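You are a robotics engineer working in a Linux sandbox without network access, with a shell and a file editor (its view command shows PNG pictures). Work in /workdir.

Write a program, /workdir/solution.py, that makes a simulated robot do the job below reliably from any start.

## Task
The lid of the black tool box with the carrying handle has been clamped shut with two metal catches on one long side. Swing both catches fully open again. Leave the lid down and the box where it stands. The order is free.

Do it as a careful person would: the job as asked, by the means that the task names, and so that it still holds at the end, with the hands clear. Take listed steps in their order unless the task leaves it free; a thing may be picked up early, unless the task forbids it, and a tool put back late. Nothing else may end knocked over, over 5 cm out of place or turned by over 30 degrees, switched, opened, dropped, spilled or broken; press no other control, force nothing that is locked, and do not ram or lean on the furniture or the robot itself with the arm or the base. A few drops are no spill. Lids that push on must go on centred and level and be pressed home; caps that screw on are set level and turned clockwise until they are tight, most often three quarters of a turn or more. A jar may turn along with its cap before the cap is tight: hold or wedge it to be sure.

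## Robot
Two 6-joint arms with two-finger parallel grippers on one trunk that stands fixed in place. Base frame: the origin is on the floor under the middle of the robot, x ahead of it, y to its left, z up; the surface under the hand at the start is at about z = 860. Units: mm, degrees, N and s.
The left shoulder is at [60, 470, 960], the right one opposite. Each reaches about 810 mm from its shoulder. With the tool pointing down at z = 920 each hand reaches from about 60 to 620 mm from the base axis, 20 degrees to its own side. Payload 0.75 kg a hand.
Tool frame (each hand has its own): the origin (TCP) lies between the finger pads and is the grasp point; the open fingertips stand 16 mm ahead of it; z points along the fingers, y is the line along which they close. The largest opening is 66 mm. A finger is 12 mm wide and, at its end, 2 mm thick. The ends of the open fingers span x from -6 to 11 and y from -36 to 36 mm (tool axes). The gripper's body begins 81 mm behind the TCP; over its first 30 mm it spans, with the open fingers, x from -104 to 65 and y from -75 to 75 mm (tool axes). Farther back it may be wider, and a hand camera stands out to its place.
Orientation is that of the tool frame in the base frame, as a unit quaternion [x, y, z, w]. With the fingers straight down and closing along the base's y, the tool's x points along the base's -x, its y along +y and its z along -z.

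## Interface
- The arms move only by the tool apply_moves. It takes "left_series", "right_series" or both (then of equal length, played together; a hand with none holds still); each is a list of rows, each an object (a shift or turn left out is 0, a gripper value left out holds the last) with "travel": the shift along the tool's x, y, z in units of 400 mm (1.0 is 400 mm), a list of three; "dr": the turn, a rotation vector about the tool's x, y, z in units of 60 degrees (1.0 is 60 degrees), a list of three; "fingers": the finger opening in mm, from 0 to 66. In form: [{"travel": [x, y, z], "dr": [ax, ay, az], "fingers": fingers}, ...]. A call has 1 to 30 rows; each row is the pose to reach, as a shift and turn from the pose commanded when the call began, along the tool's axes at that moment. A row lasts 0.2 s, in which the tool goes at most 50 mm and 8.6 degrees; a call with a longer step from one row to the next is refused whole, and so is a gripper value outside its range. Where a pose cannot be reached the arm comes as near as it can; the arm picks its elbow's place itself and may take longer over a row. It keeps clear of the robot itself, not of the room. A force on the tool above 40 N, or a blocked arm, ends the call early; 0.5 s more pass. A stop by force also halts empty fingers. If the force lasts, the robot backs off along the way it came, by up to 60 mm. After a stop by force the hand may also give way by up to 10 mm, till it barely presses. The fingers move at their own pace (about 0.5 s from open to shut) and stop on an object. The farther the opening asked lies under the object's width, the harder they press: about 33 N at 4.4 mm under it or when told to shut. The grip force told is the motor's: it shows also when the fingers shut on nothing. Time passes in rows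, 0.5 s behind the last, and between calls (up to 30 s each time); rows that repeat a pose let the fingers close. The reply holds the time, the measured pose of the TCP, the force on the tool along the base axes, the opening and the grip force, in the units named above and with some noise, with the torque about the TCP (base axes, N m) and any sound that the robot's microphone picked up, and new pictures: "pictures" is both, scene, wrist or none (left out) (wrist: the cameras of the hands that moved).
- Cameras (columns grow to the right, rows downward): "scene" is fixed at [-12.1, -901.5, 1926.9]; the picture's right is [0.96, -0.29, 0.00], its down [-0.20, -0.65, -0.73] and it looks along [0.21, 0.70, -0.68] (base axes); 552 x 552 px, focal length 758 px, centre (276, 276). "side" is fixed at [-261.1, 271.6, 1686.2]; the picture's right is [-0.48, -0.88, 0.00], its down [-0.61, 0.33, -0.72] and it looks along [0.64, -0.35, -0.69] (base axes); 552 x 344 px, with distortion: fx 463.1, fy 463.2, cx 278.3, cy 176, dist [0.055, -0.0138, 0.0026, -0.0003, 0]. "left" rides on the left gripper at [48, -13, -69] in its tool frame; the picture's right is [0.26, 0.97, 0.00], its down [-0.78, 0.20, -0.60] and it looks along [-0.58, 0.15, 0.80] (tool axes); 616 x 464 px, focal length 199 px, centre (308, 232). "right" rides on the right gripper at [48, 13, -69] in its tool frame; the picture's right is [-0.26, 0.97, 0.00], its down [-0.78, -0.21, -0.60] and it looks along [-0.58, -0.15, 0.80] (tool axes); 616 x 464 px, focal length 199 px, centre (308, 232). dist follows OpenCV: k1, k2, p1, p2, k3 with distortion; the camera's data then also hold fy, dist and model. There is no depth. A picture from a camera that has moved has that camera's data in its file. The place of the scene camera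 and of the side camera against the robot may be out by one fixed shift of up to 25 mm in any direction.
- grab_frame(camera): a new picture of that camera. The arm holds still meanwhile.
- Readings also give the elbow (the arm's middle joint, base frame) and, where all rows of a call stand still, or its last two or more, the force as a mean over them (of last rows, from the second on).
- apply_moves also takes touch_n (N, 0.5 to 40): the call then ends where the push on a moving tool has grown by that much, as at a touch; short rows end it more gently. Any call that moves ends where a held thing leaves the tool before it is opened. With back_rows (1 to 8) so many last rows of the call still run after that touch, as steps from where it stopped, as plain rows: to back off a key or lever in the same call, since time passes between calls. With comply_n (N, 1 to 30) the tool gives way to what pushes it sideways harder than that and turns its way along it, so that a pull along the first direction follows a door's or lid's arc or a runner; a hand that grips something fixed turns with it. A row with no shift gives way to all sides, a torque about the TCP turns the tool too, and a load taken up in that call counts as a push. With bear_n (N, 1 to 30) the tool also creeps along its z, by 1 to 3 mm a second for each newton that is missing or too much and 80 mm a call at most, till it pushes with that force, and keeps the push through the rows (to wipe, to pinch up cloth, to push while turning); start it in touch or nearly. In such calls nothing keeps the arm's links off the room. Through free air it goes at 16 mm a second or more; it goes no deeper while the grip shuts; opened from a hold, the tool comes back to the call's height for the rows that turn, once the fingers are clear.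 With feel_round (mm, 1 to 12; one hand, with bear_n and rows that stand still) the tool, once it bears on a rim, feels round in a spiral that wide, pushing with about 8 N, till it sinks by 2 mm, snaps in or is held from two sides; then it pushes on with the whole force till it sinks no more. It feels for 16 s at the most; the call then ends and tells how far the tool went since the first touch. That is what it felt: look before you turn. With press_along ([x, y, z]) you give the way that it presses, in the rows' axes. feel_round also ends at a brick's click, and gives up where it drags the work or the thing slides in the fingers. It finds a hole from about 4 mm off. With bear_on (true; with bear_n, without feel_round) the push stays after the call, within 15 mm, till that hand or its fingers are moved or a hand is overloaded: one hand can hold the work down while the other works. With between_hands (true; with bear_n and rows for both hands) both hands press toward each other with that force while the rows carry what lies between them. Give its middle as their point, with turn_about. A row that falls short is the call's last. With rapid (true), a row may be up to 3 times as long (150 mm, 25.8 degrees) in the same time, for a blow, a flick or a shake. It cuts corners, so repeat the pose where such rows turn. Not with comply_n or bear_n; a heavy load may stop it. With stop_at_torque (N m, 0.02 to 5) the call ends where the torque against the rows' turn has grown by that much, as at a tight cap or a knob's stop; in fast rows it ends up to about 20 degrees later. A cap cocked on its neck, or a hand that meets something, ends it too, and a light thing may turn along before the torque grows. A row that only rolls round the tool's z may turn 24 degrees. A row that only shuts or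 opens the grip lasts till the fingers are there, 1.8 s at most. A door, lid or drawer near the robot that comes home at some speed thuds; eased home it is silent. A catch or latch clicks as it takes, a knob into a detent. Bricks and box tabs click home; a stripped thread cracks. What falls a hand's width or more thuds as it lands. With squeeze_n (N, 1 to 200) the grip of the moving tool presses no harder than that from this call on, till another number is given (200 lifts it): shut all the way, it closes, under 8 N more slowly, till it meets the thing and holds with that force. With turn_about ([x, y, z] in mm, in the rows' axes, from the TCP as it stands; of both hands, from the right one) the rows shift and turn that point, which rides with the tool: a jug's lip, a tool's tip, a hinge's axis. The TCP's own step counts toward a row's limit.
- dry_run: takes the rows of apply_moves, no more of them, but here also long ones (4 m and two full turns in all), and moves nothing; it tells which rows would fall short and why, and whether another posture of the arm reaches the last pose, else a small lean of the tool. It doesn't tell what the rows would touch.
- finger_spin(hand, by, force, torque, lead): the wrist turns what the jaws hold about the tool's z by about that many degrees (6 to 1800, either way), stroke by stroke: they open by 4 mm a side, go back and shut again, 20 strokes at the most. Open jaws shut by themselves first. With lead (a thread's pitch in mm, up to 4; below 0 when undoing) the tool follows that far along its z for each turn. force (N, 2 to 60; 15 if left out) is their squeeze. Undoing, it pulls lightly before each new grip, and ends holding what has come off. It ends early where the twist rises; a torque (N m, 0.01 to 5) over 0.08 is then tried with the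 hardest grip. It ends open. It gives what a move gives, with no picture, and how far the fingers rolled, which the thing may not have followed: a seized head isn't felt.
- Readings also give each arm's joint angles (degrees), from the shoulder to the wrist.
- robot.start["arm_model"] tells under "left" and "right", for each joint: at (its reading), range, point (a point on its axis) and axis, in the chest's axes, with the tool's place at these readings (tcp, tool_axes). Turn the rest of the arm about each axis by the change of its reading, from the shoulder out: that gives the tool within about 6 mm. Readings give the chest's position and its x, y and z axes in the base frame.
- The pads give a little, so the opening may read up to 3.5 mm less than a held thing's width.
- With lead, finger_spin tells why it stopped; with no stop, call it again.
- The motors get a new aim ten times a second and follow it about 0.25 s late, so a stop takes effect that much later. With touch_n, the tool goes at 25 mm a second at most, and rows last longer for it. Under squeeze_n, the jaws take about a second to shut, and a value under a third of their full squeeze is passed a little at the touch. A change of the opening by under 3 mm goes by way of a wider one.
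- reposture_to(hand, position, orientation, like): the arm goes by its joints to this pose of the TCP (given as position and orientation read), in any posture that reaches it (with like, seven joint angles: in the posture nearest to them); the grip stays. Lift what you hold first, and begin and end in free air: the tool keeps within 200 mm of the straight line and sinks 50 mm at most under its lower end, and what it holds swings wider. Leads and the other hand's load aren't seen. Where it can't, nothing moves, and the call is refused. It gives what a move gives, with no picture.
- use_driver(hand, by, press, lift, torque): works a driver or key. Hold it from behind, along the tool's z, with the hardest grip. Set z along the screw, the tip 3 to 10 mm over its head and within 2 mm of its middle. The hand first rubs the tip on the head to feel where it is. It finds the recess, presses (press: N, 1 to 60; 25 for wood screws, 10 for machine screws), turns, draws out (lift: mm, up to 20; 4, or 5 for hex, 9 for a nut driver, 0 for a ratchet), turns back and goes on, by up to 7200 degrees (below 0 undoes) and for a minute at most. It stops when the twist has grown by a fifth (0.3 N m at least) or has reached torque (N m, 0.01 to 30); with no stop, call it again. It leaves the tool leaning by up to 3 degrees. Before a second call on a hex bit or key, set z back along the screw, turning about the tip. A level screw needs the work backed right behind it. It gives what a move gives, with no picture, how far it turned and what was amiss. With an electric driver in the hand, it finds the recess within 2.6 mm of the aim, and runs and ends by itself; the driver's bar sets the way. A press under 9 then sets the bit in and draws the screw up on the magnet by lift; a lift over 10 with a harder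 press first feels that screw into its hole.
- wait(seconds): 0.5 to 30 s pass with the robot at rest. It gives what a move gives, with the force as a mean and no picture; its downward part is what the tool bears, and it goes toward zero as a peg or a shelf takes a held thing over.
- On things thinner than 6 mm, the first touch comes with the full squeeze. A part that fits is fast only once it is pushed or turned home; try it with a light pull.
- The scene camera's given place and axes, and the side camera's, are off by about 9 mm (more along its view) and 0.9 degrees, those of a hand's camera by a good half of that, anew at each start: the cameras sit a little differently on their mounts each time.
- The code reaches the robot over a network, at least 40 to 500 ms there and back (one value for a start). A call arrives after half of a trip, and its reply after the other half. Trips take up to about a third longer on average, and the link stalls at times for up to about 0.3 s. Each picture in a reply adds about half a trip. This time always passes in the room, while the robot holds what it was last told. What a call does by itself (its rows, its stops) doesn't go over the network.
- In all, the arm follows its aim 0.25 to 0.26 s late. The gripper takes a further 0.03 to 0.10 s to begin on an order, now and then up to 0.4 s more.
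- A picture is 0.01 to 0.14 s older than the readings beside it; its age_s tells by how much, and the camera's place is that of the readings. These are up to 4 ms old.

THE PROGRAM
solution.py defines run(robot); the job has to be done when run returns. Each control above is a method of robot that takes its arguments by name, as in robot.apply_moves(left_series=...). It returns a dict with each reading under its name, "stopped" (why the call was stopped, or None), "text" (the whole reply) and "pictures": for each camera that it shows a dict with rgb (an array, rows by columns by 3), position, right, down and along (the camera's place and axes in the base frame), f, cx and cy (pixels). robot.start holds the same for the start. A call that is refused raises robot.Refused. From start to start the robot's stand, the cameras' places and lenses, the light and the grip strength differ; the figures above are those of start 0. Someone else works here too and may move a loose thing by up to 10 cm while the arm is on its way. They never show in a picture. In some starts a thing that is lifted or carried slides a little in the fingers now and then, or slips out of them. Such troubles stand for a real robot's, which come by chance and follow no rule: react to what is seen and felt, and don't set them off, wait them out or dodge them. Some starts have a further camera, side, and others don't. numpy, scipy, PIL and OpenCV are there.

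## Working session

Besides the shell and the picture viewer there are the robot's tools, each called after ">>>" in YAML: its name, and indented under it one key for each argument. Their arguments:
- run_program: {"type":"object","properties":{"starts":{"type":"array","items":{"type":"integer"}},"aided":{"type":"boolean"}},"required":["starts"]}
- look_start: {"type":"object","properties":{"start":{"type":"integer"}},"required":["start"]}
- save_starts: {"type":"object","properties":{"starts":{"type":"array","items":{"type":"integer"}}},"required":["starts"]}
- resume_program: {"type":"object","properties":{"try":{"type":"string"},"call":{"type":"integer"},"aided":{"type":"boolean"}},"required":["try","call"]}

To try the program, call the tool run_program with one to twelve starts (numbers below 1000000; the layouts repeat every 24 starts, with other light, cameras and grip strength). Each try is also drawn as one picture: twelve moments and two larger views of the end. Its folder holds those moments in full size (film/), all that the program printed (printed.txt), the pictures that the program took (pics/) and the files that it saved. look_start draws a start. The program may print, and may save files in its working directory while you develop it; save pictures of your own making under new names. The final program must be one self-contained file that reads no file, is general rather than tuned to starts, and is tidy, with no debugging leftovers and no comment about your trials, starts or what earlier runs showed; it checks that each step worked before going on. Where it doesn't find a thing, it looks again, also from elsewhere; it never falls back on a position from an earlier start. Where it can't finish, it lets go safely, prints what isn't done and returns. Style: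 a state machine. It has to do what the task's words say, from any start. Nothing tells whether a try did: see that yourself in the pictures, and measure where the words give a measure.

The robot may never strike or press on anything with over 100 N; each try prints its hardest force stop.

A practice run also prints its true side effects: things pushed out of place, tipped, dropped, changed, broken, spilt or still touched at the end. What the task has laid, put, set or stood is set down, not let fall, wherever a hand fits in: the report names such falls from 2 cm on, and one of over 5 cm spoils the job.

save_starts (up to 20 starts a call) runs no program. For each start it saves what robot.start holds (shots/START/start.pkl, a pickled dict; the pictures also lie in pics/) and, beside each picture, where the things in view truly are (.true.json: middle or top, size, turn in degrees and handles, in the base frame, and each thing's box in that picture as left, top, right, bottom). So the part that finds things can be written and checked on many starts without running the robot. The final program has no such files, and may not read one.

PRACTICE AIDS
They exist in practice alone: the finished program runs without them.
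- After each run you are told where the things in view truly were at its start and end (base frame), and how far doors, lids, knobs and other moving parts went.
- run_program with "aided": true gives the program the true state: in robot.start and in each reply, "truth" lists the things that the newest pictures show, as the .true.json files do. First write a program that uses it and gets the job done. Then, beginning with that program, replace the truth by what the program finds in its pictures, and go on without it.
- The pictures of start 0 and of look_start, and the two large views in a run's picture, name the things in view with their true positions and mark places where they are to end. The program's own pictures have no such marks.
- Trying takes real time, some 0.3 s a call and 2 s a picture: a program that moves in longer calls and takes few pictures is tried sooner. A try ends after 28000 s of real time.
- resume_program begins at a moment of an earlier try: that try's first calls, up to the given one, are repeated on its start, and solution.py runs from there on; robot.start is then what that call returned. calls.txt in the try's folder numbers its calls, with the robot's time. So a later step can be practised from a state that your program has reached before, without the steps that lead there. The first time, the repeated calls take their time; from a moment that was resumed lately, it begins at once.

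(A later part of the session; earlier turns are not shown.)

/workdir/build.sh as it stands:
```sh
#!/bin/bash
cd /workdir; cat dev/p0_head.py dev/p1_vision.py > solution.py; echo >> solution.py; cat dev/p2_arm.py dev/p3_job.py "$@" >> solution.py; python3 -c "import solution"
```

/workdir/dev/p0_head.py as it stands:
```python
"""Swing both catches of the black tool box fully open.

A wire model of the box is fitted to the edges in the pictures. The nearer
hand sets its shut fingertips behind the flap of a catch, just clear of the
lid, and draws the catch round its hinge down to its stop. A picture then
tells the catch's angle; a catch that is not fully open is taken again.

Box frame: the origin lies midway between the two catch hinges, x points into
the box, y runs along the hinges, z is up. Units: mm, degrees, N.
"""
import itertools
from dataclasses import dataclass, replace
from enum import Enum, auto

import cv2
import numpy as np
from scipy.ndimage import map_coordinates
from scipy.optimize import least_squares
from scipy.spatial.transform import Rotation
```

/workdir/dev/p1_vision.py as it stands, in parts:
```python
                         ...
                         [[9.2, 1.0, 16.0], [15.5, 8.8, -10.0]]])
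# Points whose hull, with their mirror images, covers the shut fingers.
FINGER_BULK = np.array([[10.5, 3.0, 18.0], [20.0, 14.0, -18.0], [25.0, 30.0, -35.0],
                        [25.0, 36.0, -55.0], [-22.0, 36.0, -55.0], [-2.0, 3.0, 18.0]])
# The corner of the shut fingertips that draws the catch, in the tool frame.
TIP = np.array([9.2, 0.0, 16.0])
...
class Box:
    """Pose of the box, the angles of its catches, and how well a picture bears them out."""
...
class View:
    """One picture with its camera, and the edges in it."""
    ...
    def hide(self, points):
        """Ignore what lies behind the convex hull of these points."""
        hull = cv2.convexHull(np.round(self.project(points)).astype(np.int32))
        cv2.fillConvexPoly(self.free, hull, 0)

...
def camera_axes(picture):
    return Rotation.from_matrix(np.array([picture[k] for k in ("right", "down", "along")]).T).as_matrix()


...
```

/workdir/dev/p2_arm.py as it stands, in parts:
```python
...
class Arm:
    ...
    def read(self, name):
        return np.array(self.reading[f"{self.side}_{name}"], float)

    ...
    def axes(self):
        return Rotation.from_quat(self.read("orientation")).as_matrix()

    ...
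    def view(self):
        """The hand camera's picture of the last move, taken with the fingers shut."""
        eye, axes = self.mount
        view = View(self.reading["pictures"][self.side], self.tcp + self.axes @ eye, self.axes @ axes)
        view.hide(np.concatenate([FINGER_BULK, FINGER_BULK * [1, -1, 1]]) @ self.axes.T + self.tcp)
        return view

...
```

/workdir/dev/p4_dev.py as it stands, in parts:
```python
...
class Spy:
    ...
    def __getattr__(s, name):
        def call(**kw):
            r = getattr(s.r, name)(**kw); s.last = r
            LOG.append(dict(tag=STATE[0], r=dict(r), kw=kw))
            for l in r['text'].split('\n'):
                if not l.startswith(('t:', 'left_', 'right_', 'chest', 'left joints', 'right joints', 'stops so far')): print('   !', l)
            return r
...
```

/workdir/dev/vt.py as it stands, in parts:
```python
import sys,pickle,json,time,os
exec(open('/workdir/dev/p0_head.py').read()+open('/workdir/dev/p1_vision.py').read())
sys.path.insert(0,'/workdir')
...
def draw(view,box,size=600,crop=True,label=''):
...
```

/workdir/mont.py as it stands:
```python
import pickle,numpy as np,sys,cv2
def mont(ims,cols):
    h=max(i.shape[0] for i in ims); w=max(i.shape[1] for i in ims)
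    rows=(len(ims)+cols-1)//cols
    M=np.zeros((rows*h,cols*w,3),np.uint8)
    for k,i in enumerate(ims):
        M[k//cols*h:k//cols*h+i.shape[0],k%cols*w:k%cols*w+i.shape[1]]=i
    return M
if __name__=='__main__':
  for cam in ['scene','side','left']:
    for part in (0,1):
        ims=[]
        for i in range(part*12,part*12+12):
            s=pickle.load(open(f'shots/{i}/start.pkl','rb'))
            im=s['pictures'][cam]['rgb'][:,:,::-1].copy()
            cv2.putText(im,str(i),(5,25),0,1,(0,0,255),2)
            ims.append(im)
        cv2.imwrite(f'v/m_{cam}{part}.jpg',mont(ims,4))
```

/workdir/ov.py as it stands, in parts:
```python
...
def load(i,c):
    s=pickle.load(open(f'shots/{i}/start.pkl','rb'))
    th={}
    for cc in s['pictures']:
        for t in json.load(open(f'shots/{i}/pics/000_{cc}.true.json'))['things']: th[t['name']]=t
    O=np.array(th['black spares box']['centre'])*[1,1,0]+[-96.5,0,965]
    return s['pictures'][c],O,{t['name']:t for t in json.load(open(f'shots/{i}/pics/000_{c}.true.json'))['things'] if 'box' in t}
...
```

View /workdir/start0/pics/000_side.png

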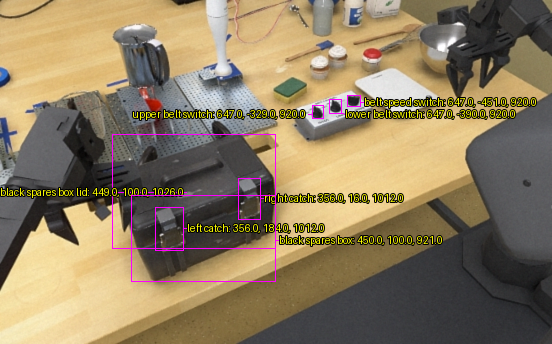

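```bash
cd /workdir/dev && python3 - <<'E'
import re
s=open('p1_vision.py').read()
a=s.index('# Points whose hull'); b=s.index('# The corner of the shut')
s=s[:a]+'''# Cross-sections of the shut fingers, with a margin: tool z, least x, most x, half width.
FINGER_SECTIONS = ((18.0, -2.0, 10.5, 3.5), (-10.0, -9.0, 17.0, 11.5),
                   (-28.0, -13.0, 22.0, 19.0), (-36.0, -30.0, 25.0, 32.0), (-70.0, -60.0, 20.0, 44.0))
'''+s[b:]
open('p1_vision.py','w').write(s)
s=open('p2_arm.py').read()
s=s.replace('''        view.hide(np.concatenate([FINGER_BULK, FINGER_BULK * [1, -1, 1]]) @ self.axes.T + self.tcp)
''','''        for pair in zip(FINGER_SECTIONS, FINGER_SECTIONS[1:]):
            corners = [[x, y, z] for z, *xs, half in pair for x in xs for y in (-half, half)]
            view.hide(corners @ self.axes.T + self.tcp)
''')
open('p2_arm.py','w').write(s)
E
cat > t_mask.py <<'E'
from vt import *
ims=[]
for run,k,d in (('003_start1',1,[-4,3,8]),('004_start6',1,[4,1,2])):
    r=pickle.load(open(f'../runs/{run}/log.pkl','rb'))[k]['r']; h='left'
    R=Rotation.from_quat(r[h+'_orientation']).as_matrix(); p=r['pictures'][h]; e=(p['position']-r[h+'_position'])@R; a=R.T@camera_axes(p); print(e)
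    v=View(p,e+d,a)
    for pair in zip(FINGER_SECTIONS, FINGER_SECTIONS[1:]): v.hide(np.array([[x, y, z] for z, *xs, half in pair for x in xs for y in (-half, half)]))
    im=255*(v.rgb/255)**.6; im[v.free==0]+=[0,0,50]; ims.append(np.clip(im,0,255).astype(np.uint8)[...,::-1])
cv2.imwrite('../v/z.jpg',mont(ims,2))
E
python3 t_mask.py
```

```text
[ 47.3 -13.8 -68.6]
[ 48.4 -13.7 -68.5]
```

View /workdir/v/z.jpg

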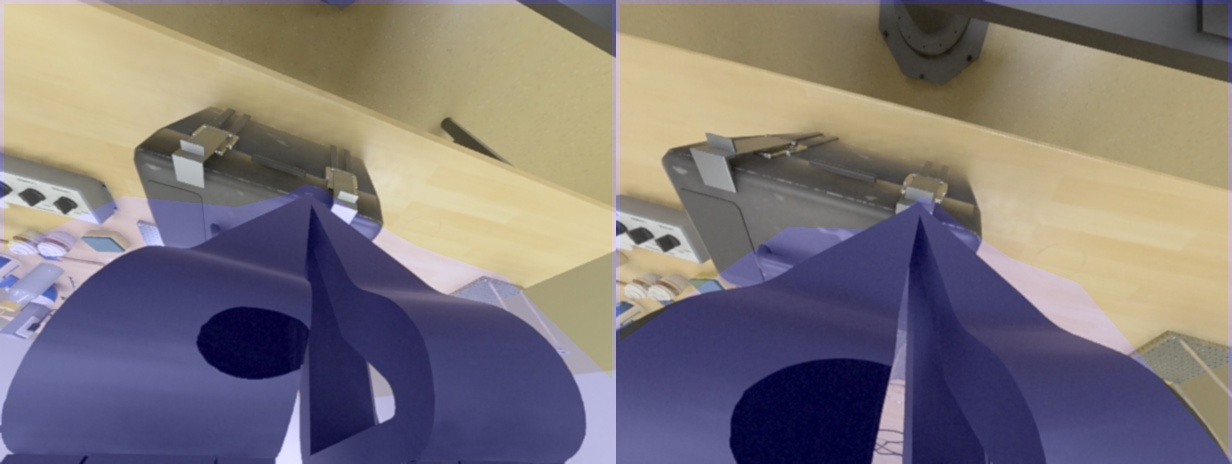

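```bash
cd /workdir && ./build.sh dev/p4_dev.py
```

```text
(no output)
```

>>> run_program:
  starts: [6,2,1]
  aided: true

```text
start 6: the program crashed; ended at 6 s after 3 calls; force stops 0; side effects: none; picture: runs/006_start6/film.png
truly, at the start (base frame, mm): left catch middle [356.0, 184.0, 1012.0], turned to -0.0 degrees (shut 0.0, open 110.0); right catch middle [356.0, 16.0, 1012.0], turned to -0.0 degrees (shut 0.0, open 110.0); black spares box lid middle [449.0, 100.0, 1026.0], turned to -0.0 degrees (shut 0.0, open 105.0); black spares box middle [450.0, 100.0, 921.0], turned -90.0 degrees; belt speed switch middle [647.0, -451.0, 920.0], turned to -45.0 degrees (shut -45.0, open 45.0); lower belt switch middle [647.0, -390.0, 920.0], turned to 0.0 degrees (shut -50.0, open 50.0); upper belt switch middle [647.0, -329.0, 920.0], turned to 0.0 degrees (shut -50.0, open 50.0)
truly, at the end (base frame, mm): left catch middle [356.0, 184.0, 1012.0], turned to -0.0 degrees (shut 0.0, open 110.0); right catch middle [356.0, 16.0, 1012.0], turned to -0.0 degrees (shut 0.0, open 110.0); belt speed switch middle [647.0, -451.0, 920.0], turned to -45.0 degrees (shut -45.0, open 45.0); black spares box lid middle [449.0, 100.0, 1026.0], turned to -0.0 degrees (shut 0.0, open 105.0); lower belt switch middle [647.0, -390.0, 920.0], turned to 0.0 degrees (shut -50.0, open 50.0); upper belt switch middle [647.0, -329.0, 920.0], turned to 0.0 degrees (shut -50.0, open 50.0)
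truly, parts that move: left catch turns from 0 (shut) to 110 (open) degrees: -0 at the start, -0 to -0 on the way, -0 at the end; right catch turns from 0 (shut) to 110 (open) degrees: -0 at the start, -0 to -0 on the way, -0 at the end; black spares box lid turns from 0 (shut) to 105 (open) degrees: -0 at the start, -0 to -0 on the way, -0 at the end; belt speed switch turns from -45 (shut) to 45 (open) degrees: -45 at the start, -45 to -45 on the way, -45 at the end; lower belt switch turns from -50 (shut) to 50 (open) degrees: 0 at the start, 0 to 0 on the way, 0 at the end; upper belt switch turns from -50 (shut) to 50 (open) degrees: 0 at the start, 0 to 0 on the way, 0 at the end
== park None None t 0.0
  move err [ 0.   0.9 -2.6] F [ -8.6  -1.  -11.1] q [ -1. -20.  92.   1. 108.  -0.] true None
  mount (array([-2.1,  6.6, 14. ]), array([ 0.4,  0.2, -0.2]))
  move err [-0.3  0.5 -0.3] F [ 9.9  0.5 10.3] q [  0. -20.  92.   0. 108.  -0.] true None
  mount (array([-0.4, -2.3,  1.5]), array([-1.1,  0.2, -0.5]))
== find None None t 5.1
   ! taken
Traceback (most recent call last):
  File "solution.py", line 768, in run
    try: _run(Spy(robot))
         ~~~~^^^^^^^^^^^^
  File "solution.py", line 716, in run
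    Job(robot).run()
    ~~~~~~~~~~~~~~^^
  File "solution.py", line 596, in run
    state = steps[state]()
  File "solution.py", line 745, in g
    STATE[0] = name; print('==', name, self.catch, self.arm and self.arm.side, 't', self.robot.last['t'])
                                                                                    ~~~~~~~~~~~~~~~^^^^^
KeyError: 't'

start 2: the program crashed; ended at 5 s after 3 calls; force stops 0; side effects: none; picture: runs/006_start2/film.png
truly, at the start (base frame, mm): left catch middle [406.0, 184.0, 1012.0], turned to -0.0 degrees (shut 0.0, open 110.0); right catch middle [406.0, 16.0, 1012.0], turned to -0.0 degrees (shut 0.0, open 110.0); black spares box lid middle [499.0, 100.0, 1026.0], turned to -0.0 degrees (shut 0.0, open 105.0); black spares box middle [500.0, 100.0, 921.0], turned -90.0 degrees
truly, at the end (base frame, mm): left catch middle [406.0, 184.0, 1012.0], turned to -0.0 degrees (shut 0.0, open 110.0); right catch middle [406.0, 16.0, 1012.0], turned to -0.0 degrees (shut 0.0, open 110.0); black spares box lid middle [499.0, 100.0, 1026.0], turned to -0.0 degrees (shut 0.0, open 105.0)
truly, parts that move: left catch turns from 0 (shut) to 110 (open) degrees: -0 at the start, -0 to -0 on the way, -0 at the end; right catch turns from 0 (shut) to 110 (open) degrees: -0 at the start, -0 to -0 on the way, -0 at the end; black spares box lid turns from 0 (shut) to 105 (open) degrees: -0 at the start, -0 to -0 on the way, -0 at the end
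== park None None t 0.0
  move err [-1.7  2.3  1. ] F [ 0.5 -1.1 -8.2] q [ -1. -20.  92.   0. 108.  -0.] true None
  mount (array([4.5, 4.7, 1.6]), array([0.4, 0.2, 0. ]))
  move err [-0.7  0.1 -1.9] F [11.8  1.1 10.8] q [ -0. -20.  92.   0. 108.  -0.] true None
  mount (array([-2. , -1.1,  1.8]), array([-0.7,  0.1, -0.5]))
== find None None t 4.5
   ! taken
Traceback (most recent call last):
  File "solution.py", line 768, in run
    try: _run(Spy(robot))
         ~~~~^^^^^^^^^^^^
  File "solution.py", line 716, in run
    Job(robot).run()
    ~~~~~~~~~~~~~~^^
  File "solution.py", line 596, in run
    state = steps[state]()
  File "solution.py", line 745, in g
    STATE[0] = name; print('==', name, self.catch, self.arm and self.arm.side, 't', self.robot.last['t'])
                                                                                    ~~~~~~~~~~~~~~~^^^^^
KeyError: 't'

start 1: the program crashed; ended at 10 s after 3 calls; force stops 0; side effects: none; picture: runs/006_start1/film.png
truly, at the start (base frame, mm): left catch middle [406.0, 134.0, 1012.0], turned to -0.0 degrees (shut 0.0, open 110.0); right catch middle [406.0, -34.0, 1012.0], turned to -0.0 degrees (shut 0.0, open 110.0); black spares box lid middle [499.0, 50.0, 1026.0], turned to -0.0 degrees (shut 0.0, open 105.0); black spares box middle [500.0, 50.0, 921.0], turned -90.0 degrees
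truly, at the end (base frame, mm): left catch middle [406.0, 134.0, 1012.0], turned to -0.0 degrees (shut 0.0, open 110.0); right catch middle [406.0, -34.0, 1012.0], turned to -0.0 degrees (shut 0.0, open 110.0)
truly, parts that move: left catch turns from 0 (shut) to 110 (open) degrees: -0 at the start, -0 to -0 on the way, -0 at the end; right catch turns from 0 (shut) to 110 (open) degrees: -0 at the start, -0 to -0 on the way, -0 at the end; black spares box lid turns from 0 (shut) to 105 (open) degrees: -0 at the start, -0 to -0 on the way, -0 at the end
== park None None t 0.0
  move err [-0.4  2.1  0. ] F [ 1.6 -1.3 -7.1] q [ -1. -20.  92.   1. 108.  -1.] true (array([403.,  50., 965.]), -0.0, array([-0., -0.]))
  mount (array([-1.7,  4.7,  7.3]), array([ 0.4, -0. , -0. ]))
  move err [-0.9 -3.2 -0.7] F [  1.5   0.9 -10. ] q [ -2. -20.  92.   1. 108.  -1.] true None
  mount (array([  1.1,  -0.4, -10. ]), array([-0.9,  0.2, -0.4]))
== find None None t 8.6
   ! taken
Traceback (most recent call last):
  File "solution.py", line 768, in run
    try: _run(Spy(robot))
         ~~~~^^^^^^^^^^^^
  File "solution.py", line 716, in run
    Job(robot).run()
    ~~~~~~~~~~~~~~^^
  File "solution.py", line 596, in run
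    state = steps[state]()
  File "solution.py", line 745, in g
    STATE[0] = name; print('==', name, self.catch, self.arm and self.arm.side, 't', self.robot.last['t'])
                                                                                    ~~~~~~~~~~~~~~~^^^^^
KeyError: 't'
```

```bash
cd /workdir && sed -i "s/r = getattr(s.r, name)(\*\*kw); s.last = r/r = getattr(s.r, name)(**kw); s.last = r if 't' in r else s.last/; s/'stops so far'))/'stops so far', 'taken', 'stopped: no', 'stopped: None'))/" dev/p4_dev.py && ./build.sh dev/p4_dev.py
```

```text
(no output)
```

>>> run_program:
  starts: [6,2,1]
  aided: true

```text
start 6: the program ran to its end; ended at 13 s after 4 calls; force stops 0; side effects: none; picture: runs/007_start6/film.png
truly, at the start (base frame, mm): left catch middle [356.0, 184.0, 1012.0], turned to -0.0 degrees (shut 0.0, open 110.0); right catch middle [356.0, 16.0, 1012.0], turned to -0.0 degrees (shut 0.0, open 110.0); black spares box lid middle [449.0, 100.0, 1026.0], turned to -0.0 degrees (shut 0.0, open 105.0); black spares box middle [450.0, 100.0, 921.0], turned -90.0 degrees; belt speed switch middle [647.0, -451.0, 920.0], turned to -45.0 degrees (shut -45.0, open 45.0); lower belt switch middle [647.0, -390.0, 920.0], turned to 0.0 degrees (shut -50.0, open 50.0); upper belt switch middle [647.0, -329.0, 920.0], turned to 0.0 degrees (shut -50.0, open 50.0)
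truly, at the end (base frame, mm): left catch middle [356.0, 184.0, 1012.0], turned to -0.0 degrees (shut 0.0, open 110.0); right catch middle [356.0, 16.0, 1012.0], turned to -0.0 degrees (shut 0.0, open 110.0); black spares box lid middle [449.0, 100.0, 1026.0], turned to -0.0 degrees (shut 0.0, open 105.0); black spares box middle [450.0, 100.0, 921.0], turned -90.0 degrees; belt speed switch middle [647.0, -451.0, 920.0], turned to -45.0 degrees (shut -45.0, open 45.0); lower belt switch middle [647.0, -390.0, 920.0], turned to 0.0 degrees (shut -50.0, open 50.0); upper belt switch middle [647.0, -329.0, 920.0], turned to 0.0 degrees (shut -50.0, open 50.0)
truly, parts that move: left catch turns from 0 (shut) to 110 (open) degrees: -0 at the start, -0 to -0 on the way, -0 at the end; right catch turns from 0 (shut) to 110 (open) degrees: -0 at the start, -0 to -0 on the way, -0 at the end; black spares box lid turns from 0 (shut) to 105 (open) degrees: -0 at the start, -0 to -0 on the way, -0 at the end; belt speed switch turns from -45 (shut) to 45 (open) degrees: -45 at the start, -45 to -45 on the way, -45 at the end; lower belt switch turns from -50 (shut) to 50 (open) degrees: 0 at the start, 0 to 0 on the way, 0 at the end; upper belt switch turns from -50 (shut) to 50 (open) degrees: 0 at the start, 0 to 0 on the way, 0 at the end
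== park None None t 0.0
  move err [ 0.   0.5 -2.3] F [ -8.6  -1.  -11. ] q [ -1. -20.  92.   1. 108.  -1.] true None
  mount (array([-2.1,  6.6, 14. ]), array([ 0.4,  0.1, -0.2]))
  move err [-0.3  0.5 -0.3] F [ 9.9  0.5 10.3] q [  0. -20.  92.   0. 108.  -0.] true None
  mount (array([-0.4, -2.3,  1.5]), array([-1.1,  0.2, -0.5]))
== find None None t 5.1
== choose None None t 5.1
== inspect 0 left t 5.1
  move err [-0.8 -0.4 -1.9] F [0.5 2.3 5.6] q [ 38. -22.  98.   2.  81.  39.] true (array([353., 100., 965.]), -0.0, array([-0., -0.]))
  SEEN tip [-66.5  98.7 175.4] origin [ 16.4 -13.2  -7.3] rot [-2.4 -2.2  0.3] yaw 0.3 ang [5.6 2.2] ev 179 m 0.38 0.33 0.71
== finish 0 left t 13.0

start 2: the program ran to its end; ended at 65 s after 21 calls; force stops 0; side effects: none; picture: runs/007_start2/film.png
truly, at the start (base frame, mm): left catch middle [406.0, 184.0, 1012.0], turned to -0.0 degrees (shut 0.0, open 110.0); right catch middle [406.0, 16.0, 1012.0], turned to -0.0 degrees (shut 0.0, open 110.0); black spares box lid middle [499.0, 100.0, 1026.0], turned to -0.0 degrees (shut 0.0, open 105.0); black spares box middle [500.0, 100.0, 921.0], turned -90.0 degrees
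truly, at the end (base frame, mm): left catch middle [355.0, 187.0, 953.0], turned to 107.5 degrees (shut 0.0, open 110.0); right catch middle [351.0, 19.0, 951.0], turned to 110.0 degrees (shut 0.0, open 110.0); black spares box lid middle [494.0, 99.0, 1026.0], turned to -0.0 degrees (shut 0.0, open 105.0); black spares box middle [495.0, 99.0, 921.0], turned -92.0 degrees
truly, parts that move: left catch turns from 0 (shut) to 110 (open) degrees: -0 at the start, -0 to 107.5 on the way, 107.5 at the end; right catch turns from 0 (shut) to 110 (open) degrees: -0 at the start, -0 to 110 on the way, 110 at the end; black spares box lid turns from 0 (shut) to 105 (open) degrees: -0 at the start, -0 to -0 on the way, -0 at the end; upright clamp handle slides from 0 (shut) to -43 (open) mm: 0 at the start, 0 to 0 on the way, 0 at the end; upright clamp screw turns from 0 (shut) to 3700 (open) degrees: 7.3 at the start, 7.3 to 7.3 on the way, 7.3 at the end; upright clamp pad slides from -58 (shut) to 42 (open) mm: 0.1 at the start, 0.1 to 0.1 on the way, 0.1 at the end; upper belt switch turns from -50 (shut) to 50 (open) degrees: 0 at the start, 0 to 0 on the way, 0 at the end
1.] true (array([403., 100., 965.]), -0.0, array([106.6,  -0. ]))
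  SEEN tip [-62.9  63.3 181. ] origin [-8.1 10.7 -8.1] rot [-1.4  1.3  1.5] yaw 1.5 ang [113.1   0. ] ev 456 m 0.69 0.76 0.67
== choose 0 left t 36.8
== inspect 1 left t 36.8
  move err [-3.2 -0.2  4.9] F [ -8.4  13.8 -12.5] q [58.  5. 70. -8. 82. 61.] true (array([403., 100., 965.]), -0.0, array([106.6,  -0. ]))
  SEEN tip [-81.3  69.5 168.2] origin [ 0.4  9.7 -1.4] rot [0.3 1.8 0.4] yaw 0.3 ang [108.4   0. ] ev 552 m 0.87 0.84 0.79
== align 1 left t 40.6
  move err [ 3.4  1.  -1.1] F [-21.7  18.7 -15.6] q [43. 38. 30. 16. 90. 47.] true (array([403., 100., 965.]), -0.0, array([106.6,  -0. ]))
  SEEN tip [ 38.1   5.9 124.3] origin [ 5.9  6.7 -1.9] rot [-0.1  2.4 -2.7] yaw -2.7 ang [108.   0.] ev 262 m 0.57 0.06 0.62
  move err [  3.1  -1.  -15.6] F [ 25.6 -23.   10.1] q [43. 37. 39. 18. 83. 42.] true (array([403., 100., 965.]), -0.0, array([106.6,  -0. ]))
  SEEN tip [40.3  0.1 77. ] origin [ 3.3  5.2 -1.7] rot [-2.6  1.3 -1.8] yaw -1.7 ang [108.   0.] ev 459 m 0.82 0.00 0.85
  move err [1.8 1.9 5. ] F [ 21.8 -19.2  10.6] q [43. 32. 48. 18. 76. 42.] true (array([403., 100., 965.]), -0.0, array([106.6,  -0. ]))
  SEEN tip [38.9  1.9 74.8] origin [ 1.6  4.9 -0.7] rot [-1.8  0.6 -1.3] yaw -1.3 ang [108.   0.] ev 426 m 0.83 0.00 0.75
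  move err [2.8 1.7 3.9] F [1.  2.9 4.9] q [43. 32. 48. 18. 76. 43.] true (array([403., 100., 965.]), -0.0, array([106.7,  -0. ]))
  SEEN tip [38.6  2.1 75. ] origin [ 1.9  4.6 -0.9] rot [-2.   0.6 -1.3] yaw -1.3 ang [108.   0.] ev 417 m 0.81 0.00 0.75
  move err [1.8 2.5 4. ] F [-1.1  2.6  2.2] q [43. 32. 48. 18. 76. 42.] true (array([403., 100., 965.]), -0.0, array([106.8,  -0. ]))
  SEEN tip [37.8  2.4 75.1] origin [ 1.9  4.7 -1.2] rot [-2.   0.4 -1.3] yaw -1.3 ang [108.   0.] ev 427 m 0.81 0.00 0.76
== swing 1 left t 53.7
  move err [-1.6  2.1  4.8] F [-0.2 -1.   8.8] q [ 64.  23.  80. -21.  59.  72.] true (array([398.5, 102. , 965. ]), -1.7, array([107.5, 110. ]))
== withdraw 1 left t 61.0
  move err [-0.8  4.6 -3.4] F [-0.5  1.9 -9.2] q [ 63.  21.  69. -19.  72.  67.] true (array([398.5, 102. , 965. ]), -1.7, array([107.5, 110. ]))
== inspect 1 left t 63.2
  move err [-0.2  0.6  4. ] F [-1.1  1.7 -9.2] q [55.  7. 66. -5. 83. 56.] true (array([398.5, 102. , 965. ]), -1.7, array([107.5, 110. ]))
  SEEN tip [-64.7  64.3 171.5] origin [1.  9.1 1.3] rot [0.5 2.4 0.4] yaw -1.3 ang [111.7 114.5] ev 593 m 0.90 0.83 0.84
== choose 1 left t 65.4
== finish 1 left t 65.4

start 1: the program ran to its end; ended at 106 s after 28 calls; force stops 0; side effects: none; picture: runs/007_start1/film.png
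truly, at the start (base frame, mm): left catch middle [406.0, 134.0, 1012.0], turned to -0.0 degrees (shut 0.0, open 110.0); right catch middle [406.0, -34.0, 1012.0], turned to -0.0 degrees (shut 0.0, open 110.0); black spares box lid middle [499.0, 50.0, 1026.0], turned to -0.0 degrees (shut 0.0, open 105.0); black spares box middle [500.0, 50.0, 921.0], turned -90.0 degrees
truly, at the end (base frame, mm): left catch middle [360.0, 132.0, 951.0], turned to 110.0 degrees (shut 0.0, open 110.0); right catch middle [361.0, -36.0, 953.0], turned to 107.8 degrees (shut 0.0, open 110.0); black spares box lid middle [501.0, 48.0, 1026.0], turned to -0.0 degrees (shut 0.0, open 105.0); black spares box middle [503.0, 48.0, 921.0], turned -90.0 degrees
truly, parts that move: left catch turns from 0 (shut) to 110 (open) degrees: -0 at the start, -0 to 110 on the way, 110 at the end; right catch turns from 0 (shut) to 110 (open) degrees: -0 at the start, -0 to 107.8 on the way, 107.8 at the end; black spares box lid turns from 0 (shut) to 105 (open) degrees: -0 at the start, -0 to -0 on the way, -0 at the end; upright clamp screw turns from 0 (shut) to 3700 (open) degrees: 7.3 at the start, 7.3 to 7.3 on the way, 7.3 at the end; upright clamp pad slides from -58 (shut) to 42 (open) mm: 0.1 at the start, 0.1 to 0.1 on the way, 0.1 at the end; upright clamp handle slides from 0 (shut) to -43 (open) mm: 0 at the start, 0 to 0 on the way, 0 at the end; upper belt switch turns from -50 (shut) to 50 (open) degrees: 0 at the start, 0 to 0 on the way, 0 at the end
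5  0.9 -2.2] yaw -1.9 ang [110.3   0. ] ev 587 m 0.69 0.93 0.78
== choose 0 left t 67.2
  move err [1.6 1.6 0.7] F [ -7.8  -1.2 -10.2] q [ -1. -20.  91.   1. 108.  -1.] true None
== inspect 1 right t 72.0
  move err [-1.7  0.4 -0.7] F [ -8.8 -15.1  -9.1] q [58.  5. 72. -8. 81. 62.] true (array([406.5,  48. , 965. ]), 0.3, array([110.,  -0.]))
  SEEN tip [-81.8 -51.2 155.9] origin [-14.6  -1.3   0.5] rot [0.6 0.3 3.8] yaw 4.2 ang [114.3   0. ] ev 330 m 0.75 0.45 0.68
== align 1 right t 76.3
  move err [-12.   11.2  -1.1] F [-23.5 -21.1 -16.5] q [44. 35. 34. 19. 89. 44.] true (array([406.5,  48. , 965. ]), 0.3, array([110.,  -0.]))
  SEEN tip [ 14.3  18.  121.8] origin [-1.1 -5.8  2.7] rot [ 1.5 -0.3  1.7] yaw 2.1 ang [111.9   0. ] ev 224 m 0.44 0.74 0.50
  move err [  0.    2.2 -10.3] F [26.1 23.5 11. ] q [41. 33. 45. 19. 82. 41.] true (array([406.5,  48. , 965. ]), 0.3, array([110.,  -0.]))
  SEEN tip [39.9  2.6 82.5] origin [-5.9 -6.8  2.8] rot [ 1.7 -1.3  2.5] yaw 2.8 ang [112.5   0. ] ev 159 m 0.25 0.59 0.69
  move err [ 0.2 -1.6  3.2] F [23.9 19.7 10.4] q [41. 29. 53. 19. 76. 38.] true (array([406.5,  48. , 965. ]), 0.3, array([110.,  -0.]))
  SEEN tip [36.3 -2.3 73.3] origin [-6.  -6.2  3.5] rot [ 1.5 -1.7  2.6] yaw 2.9 ang [111.6   0. ] ev 263 m 0.36 0.63 0.71
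  move err [-0.1 -1.3  2.6] F [-20.1 -18.   -8.3] q [41. 30. 53. 19. 76. 38.] true (array([406.5,  48. , 965. ]), 0.3, array([110.,  -0.]))
  SEEN tip [35.9 -1.7 73.3] origin [-6.1 -5.8  3.6] rot [ 1.7 -1.9  2.6] yaw 2.9 ang [112.9   0. ] ev 252 m 0.35 0.64 0.69
  move err [ 0.1 -1.5  2.5] F [-14.6 -12.   -4.6] q [41. 30. 52. 19. 76. 38.] true (array([406.5,  48. , 965. ]), 0.3, array([110.,  -0.]))
  SEEN tip [36.2 -1.2 72.3] origin [-6.3 -6.2  4.7] rot [ 2.4 -1.7  2.7] yaw 3.0 ang [115.   0.] ev 283 m 0.54 0.28 0.64
== swing 1 right t 92.3
  move err [-1.1 -0.5 -0.9] F [1.8 3.7 7. ] q [ 62.  19.  86. -21.  56.  69.] true (array([406.5,  48. , 965. ]), 0.3, array([110. , 107.5]))
== withdraw 1 right t 100.2
  move err [ 0.  -2.7  3.9] F [ 0.8 -1.6 -9.6] q [ 62.  16.  75. -18.  69.  64.] true (array([406.5,  48. , 965. ]), 0.3, array([110. , 107.8]))
== inspect 1 right t 102.8
  move err [-1.8 -0.2  4.3] F [ -1.3   0.4 -10.7] q [53.  4. 69. -4. 83. 52.] true (array([406.5,  48. , 965. ]), 0.3, array([110. , 107.8]))
  SEEN tip [-61.3 -65.4 191. ] origin [-19.1 -10.5 -12.1] rot [ 3.3 -0.6  3.6] yaw 4.0 ang [113.7 110.1] ev 325 m 0.63 0.48 0.89
== choose 1 right t 105.3
== finish 1 right t 105.3
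```

```bash
cd /workdir && cat > dev/show.py <<'E'
from vt import *
run=sys.argv[1]; L=pickle.load(open(f'/workdir/runs/{run}/log.pkl','rb'))
def hand_view(e):
    r=e['r']; h=e['side']; R=Rotation.from_quat(r[h+'_orientation']).as_matrix(); t=np.array(r[h+'_position']); eye,ax=e['mount']
    v=View(r['pictures'][h],t+R@eye,R@ax)
    for pair in zip(FINGER_SECTIONS, FINGER_SECTIONS[1:]): v.hide(np.array([[x, y, z] for z, *xs, half in pair for x in xs for y in (-half, half)])@R.T+t)
    return v
ks=[int(k) for k in sys.argv[2].split(',')] if len(sys.argv)>2 and sys.argv[2]!='all' else range(len(L))
size=int(sys.argv[3]) if len(sys.argv)>3 else 500
ims=[draw(hand_view(L[k]),Box(**L[k]['seen']),size,crop=(L[k]['catch'],) if len(sys.argv)>4 else True,label=f"{k} {L[k]['tag']}") for k in ks if 'seen' in L[k]]
cv2.imwrite('/workdir/v/z.jpg',mont(ims,min(len(ims),2000//size)))
E
cd dev; python3 show.py 007_start6 all 1000; cp ../v/z.jpg ../v/z1.jpg; python3 show.py 007_start1; sed 's/array//g; s/  */ /g' ../runs/007_start1/printed.txt | head -48;  sed 's/array//g; s/  */ /g' ../runs/007_start2/printed.txt | head -30
```

```text
== park None None t 0.0
 move err [-0.4 2.1 0. ] F [ 1.6 -1.3 -7.1] q [ -1. -20. 92. 1. 108. -1.] true (([403., 50., 965.]), -0.0, ([-0., -0.]))
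 mount (([-1.7, 4.7, 7.3]), ([ 0.4, -0. , -0. ]))
 move err [-1.2 -3.5 -0.3] F [ 3.1 0.8 -6.3] q [ -2. -20. 92. 1. 108. -2.] true None
 mount (([ 1.1, -0.4, -10. ]), ([-0.9, 0.2, -0.4]))
== find None None t 8.6
== choose None None t 8.6
== inspect 0 left t 8.6
 move err [-0.3 -1.1 -2.6] F [-7.6 9.2 -7.5] q [45. -8. 85. -2. 79. 47.] true (([403., 50., 965.]), -0.0, ([-0., -0.]))
 SEEN tip [-64.5 50.8 172. ] origin [-6.6 5.2 -4.6] rot [ 0.1 1.2 -1.8] yaw -1.8 ang [0. 0.] ev 509 m 0.81 0.66 0.67
== align 0 left t 18.2
 move err [-6.3 -9. -0.9] F [-19.4 15.8 -12.6] q [ 41. 28. 42. 3. 101. 40.] true (([403., 50., 965.]), -0.0, ([-0., -0.]))
 SEEN tip [ 26.4 -10.9 120. ] origin [-2.6 6.6 -0.5] rot [ 1.3 0.8 -1.5] yaw -1.5 ang [0. 0.] ev 415 m 0.56 0.77 0.51
 move err [ 0.3 -1. -9.7] F [ 20.3 -17. 9.3] q [39. 27. 52. 4. 94. 38.] true (([403., 50., 965.]), -0.0, ([-0., -0.]))
 SEEN tip [35.9 -1.9 83.2] origin [-1.8 7.5 -0.6] rot [ 1.3 1.5 -1.4] yaw -1.4 ang [0. 0.] ev 319 m 0.62 0.76 0.00
 move err [-0.2 0.2 2.9] F [ 19. -15.6 10.3] q [39. 25. 57. 3. 90. 38.] true (([403., 50., 965.]), -0.0, ([-0., -0.]))
 SEEN tip [36.4 0.4 74.2] origin [-3.8 8. -1. ] rot [ 3.4 1.1 -2.4] yaw -2.4 ang [0. 0.] ev 220 m 0.70 0.49 0.00
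 move err [0.5 1.3 3.8] F [10.7 -7.7 2.2] q [39. 24. 57. 3. 90. 37.] true (([403.5, 50. , 965. ]), -0.3, ([-0., -0.]))
 SEEN tip [36.9 1.4 74.2] origin [-4.4 7.9 -0.6] rot [ 3.3 1.1 -1.9] yaw -2.3 ang [0. 0.] ev 213 m 0.70 0.45 0.00
 move err [-1.1 0.4 3.5] F [ 15.4 -11.3 6.2] q [39. 24. 57. 3. 90. 37.] true (([403.5, 50. , 965. ]), -0.3, ([-0., -0.]))
 SEEN tip [35.4 0.4 75. ] origin [-4.7 7.8 -1.3] rot [ 3.5 0.7 -1.9] yaw -2.2 ang [0. 0.] ev 246 m 0.75 0.44 0.00
== swing 0 left t 33.7
 move err [0.1 0.4 1.7] F [-0.4 -1.7 6.9] q [ 55. 5. 108. -20. 48. 66.] true (([403., 50., 965.]), -0.0, ([107.2, -0. ]))
== withdraw 0 left t 41.6
 move err [-0. 0.4 4.2] F [ 1.4 -1.1 -7.8] q [ 55. 0. 97. -17. 62. 60.] true (([403., 50., 965.]), -0.0, ([107.7, -0. ]))
== inspect 0 left t 44.1
 move err [-1.9 -0.7 2.7] F [-0.5 -0.9 -7.7] q [ 42. -11. 88. 1. 79. 42.] true (([403., 50., 965.]), -0.0, ([107.7, -0. ]))
 SEEN tip [-69.8 65. 186.9] origin [ -7.4 11.6 -15.5] rot [-2.4 1. -2.8] yaw -2.7 ang [105.8 0. ] ev 514 m 0.70 0.88 0.71
== align 0 left t 46.6
 move err [-0.5 -0. 1. ] F [-5.5 11.3 -6. ] q [ 54. -0. 87. -13. 74. 55.] true (([403., 50., 965.]), -0.0, ([107.7, -0. ]))
 SEEN tip [-64.7 3. 118.2] origin [-2.1 9.3 -7.8] rot [ 0.2 1. -1.8] yaw -1.8 ang [109. 0.] ev 672 m 0.72 0.93 0.74
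 move err [-1.4 -0.6 0.5] F [-0.6 -1.2 5.9] q [ 54. 2. 100. -14. 59. 59.] true (([403., 50., 965.]), -0.0, ([107.7, -0. ]))
 SEEN tip [-63.6 -0.5 34.9] origin [ 1.2 9.8 -8.3] rot [ 0. 1. -1.1] yaw -1.1 ang [107.1 0. ] ev 513 m 0.77 0.92 0.62
 move err [-0.8 -1.3 0.2] F [-0.1 -1.5 6.1] q [ 54. 4. 103. -15. 55. 61.] true (([403., 50., 965.]), -0.0, ([107.7, -0. ]))
 SEEN tip [-61.4 -0.8 13.3] origin [ 1.4 9.1 -9.5] rot [ 0.5 -0.1 -1.4] yaw -1.4 ang [106. 0.] ev 436 m 0.81 0.87 0.60
== swing 0 left t 58.4
 move err [ 0.9 -2.6 7.3] F [-2.1 -0.4 14.3] q [ 55. 5. 108. -21. 47. 67.] true (([406., 48., 965.]), 0.7, ([110., -0.]))
== withdraw 0 left t 62.1
 move err [ 0.4 0.8 -2.8] F [ 0.4 -1.2 -8. ] q [ 55. 2. 97. -18. 61. 61.] true (([406.5, 48. , 965. ]), 0.3, ([110., -0.]))
== inspect 0 left t 64.7
 move err [-1.8 -0.9 2.1] F [ 0.4 -2.8 -7.6] q [ 42. -11. 89. 0. 78. 43.] true (([406.5, 48. , 965. ]), 0.3, ([110., -0.]))
 SEEN tip [-65.6 70.7 175.4] origin [ -9.7 9.1 -12.9] rot [-1.5 0.9 -2.2] yaw -1.9 ang [110.3 0. ] ev 587 m 0.69 0.93 0.78
== choose 0 left t 67.2
 move err [1.6 1.6 0.7] F [ -7.8 -1.2 -10.2] q [ -1. -20. 91. 1. 108. -1.] true None
== inspect 1 right t 72.0
 move err [-1.7 0.4 -0.7] F [ -8.8 -15.1 -9.1] q [58. 5. 72. -8. 81. 62.] true (([406.5, 48. , 965. ]), 0.3, ([110., -0.]))
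 SEEN tip [-81.8 -51.2 155.9] origin [-14.6 -1.3 0.5] rot [0.6 0.3 3.8] yaw 4.2 ang [114.3 0. ] ev 330 m 0.75 0.45 0.68
== align 1 right t 76.3
== park None None t 0.0
 move err [-1.9 2.3 0.6] F [-0.2 -1.1 -9. ] q [ -1. -20. 92. 0. 108. -1.] true None
 mount (([4.4, 4.7, 1.6]), ([0.4, 0.3, 0. ]))
 move err [-0.6 0.4 -1.7] F [12. 1. 10.3] q [ 0. -20. 92. 0. 108. -0.] true None
 mount (([-2. , -1.1, 1.8]), ([-0.7, 0.1, -0.5]))
== find None None t 4.5
== choose None None t 4.5
== inspect 0 left t 4.5
 move err [ 1.8 0.9 -1.8] F [-7.9 7.3 -7.5] q [ 37. -13. 90. 1. 80. 40.] true (([403., 100., 965.]), -0.0, ([-0., -0.]))
 SEEN tip [-56.8 53.8 172. ] origin [-2.7 6.6 -3.7] rot [-0.5 2. 0.4] yaw 0.4 ang [0. 0.] ev 486 m 0.77 0.60 0.69
== align 0 left t 12.4
 move err [-2.2 -6.5 -2.9] F [-17.6 10.6 -12.9] q [35. 19. 56. 4. 96. 36.] true (([403., 100., 965.]), -0.0, ([-0., -0.]))
 SEEN tip [ 34.7 -5. 117.3] origin [-3.2 5. 1.1] rot [0.1 0.7 0.6] yaw 0.6 ang [0. 0.] ev 438 m 0.68 0.44 0.75
 move err [ 1.8 -2.2 -10.1] F [ 18.2 -13. 7.7] q [35. 19. 64. 3. 90. 36.] true (([403., 100., 965.]), -0.0, ([-0., -0.]))
 SEEN tip [36.8 -2.3 82.5] origin [-2.2 5.1 1.3] rot [ 0.7 -0.2 0.6] yaw 0.6 ang [0. 0.] ev 259 m 0.68 0.35 0.75
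 move err [ 0.2 -1.4 2.2] F [ 17.4 -13.6 9.3] q [35. 17. 69. 4. 86. 35.] true (([403., 100., 965.]), -0.0, ([-0., -0.]))
 SEEN tip [35.5 -1. 73.6] origin [-1.2 4.7 0.7] rot [ 1.7 -1.3 0.7] yaw 0.7 ang [0. 0.] ev 236 m 0.60 0.43 0.57
 move err [ 0.1 -0.2 3.1] F [ 4.2 -2.6 8.1] q [34. 17. 69. 4. 86. 35.] true (([403., 100., 965.]), -0.0, ([-0., -0.]))
 SEEN tip [35.9 -0.1 73.7] origin [-0.3 4.4 0.9] rot [ 2.5 -2.4 1.1] yaw 1.2 ang [0. 0.] ev 181 m 0.46 0.44 0.61
 move err [-0.1 -0.1 2.8] F [ 4.1 0.2 10.2] q [34. 17. 69. 4. 86. 36.] true (([403., 100., 965.]), -0.0, ([-0., -0.]))
 SEEN tip [36.2 -0. 73.7] origin [-0.7 4.3 0.9] rot [ 2.7 -2.8 1. ] yaw 1.1 ang [0. 0.] ev 211 m 0.51 0.43 0.71
== swing 0 left t 25.2
 move err [-1.1 -0.9 3. ] F [ 0.6 -1.7 6.2] q [ 52. -2. 115. -21. 47. 66.] true (([403., 100., 965.]), -0.0, ([106.6, -0. ]))
== withdraw 0 left t 32.5
 move err [-0.7 3.7 -1.1] F [-0.2 0.5 -9.1] q [ 51. -6. 104. -17. 61. 60.] true (([403., 100., 965.]), -0.0, ([106.6, -0. ]))
== inspect 0 left t 34.6
 move err [-1.2 -0.6 2. ] F [-1.4 -1.8 -8.6] q [ 37. -17. 93. 1. 80. 41.] true (([403., 100., 965.]), -0.0, ([106.6, -0. ]))
 SEEN tip [-62.9 63.3 181. ] origin [-8.1 10.7 -8.1] rot [-1.4 1.3 1.5] yaw 1.5 ang [113.1 0. ] ev 456 m 0.69 0.76 0.67
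== choose 0 left t 36.8
== inspect 1 left t 36.8
```

View /workdir/v/z1.jpg

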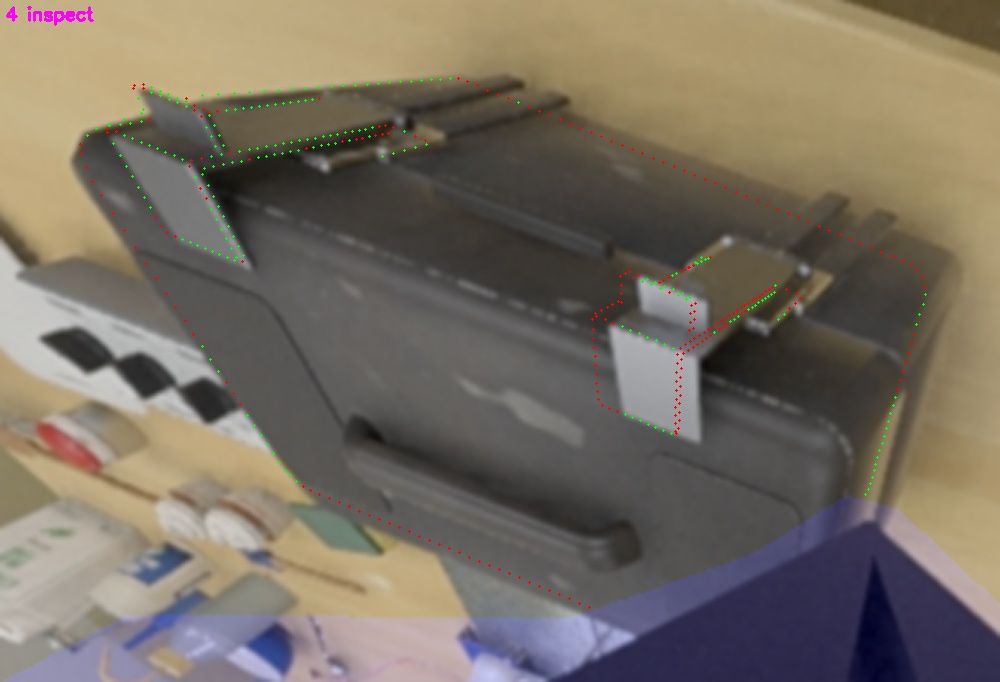

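View /workdir/v/z.jpg

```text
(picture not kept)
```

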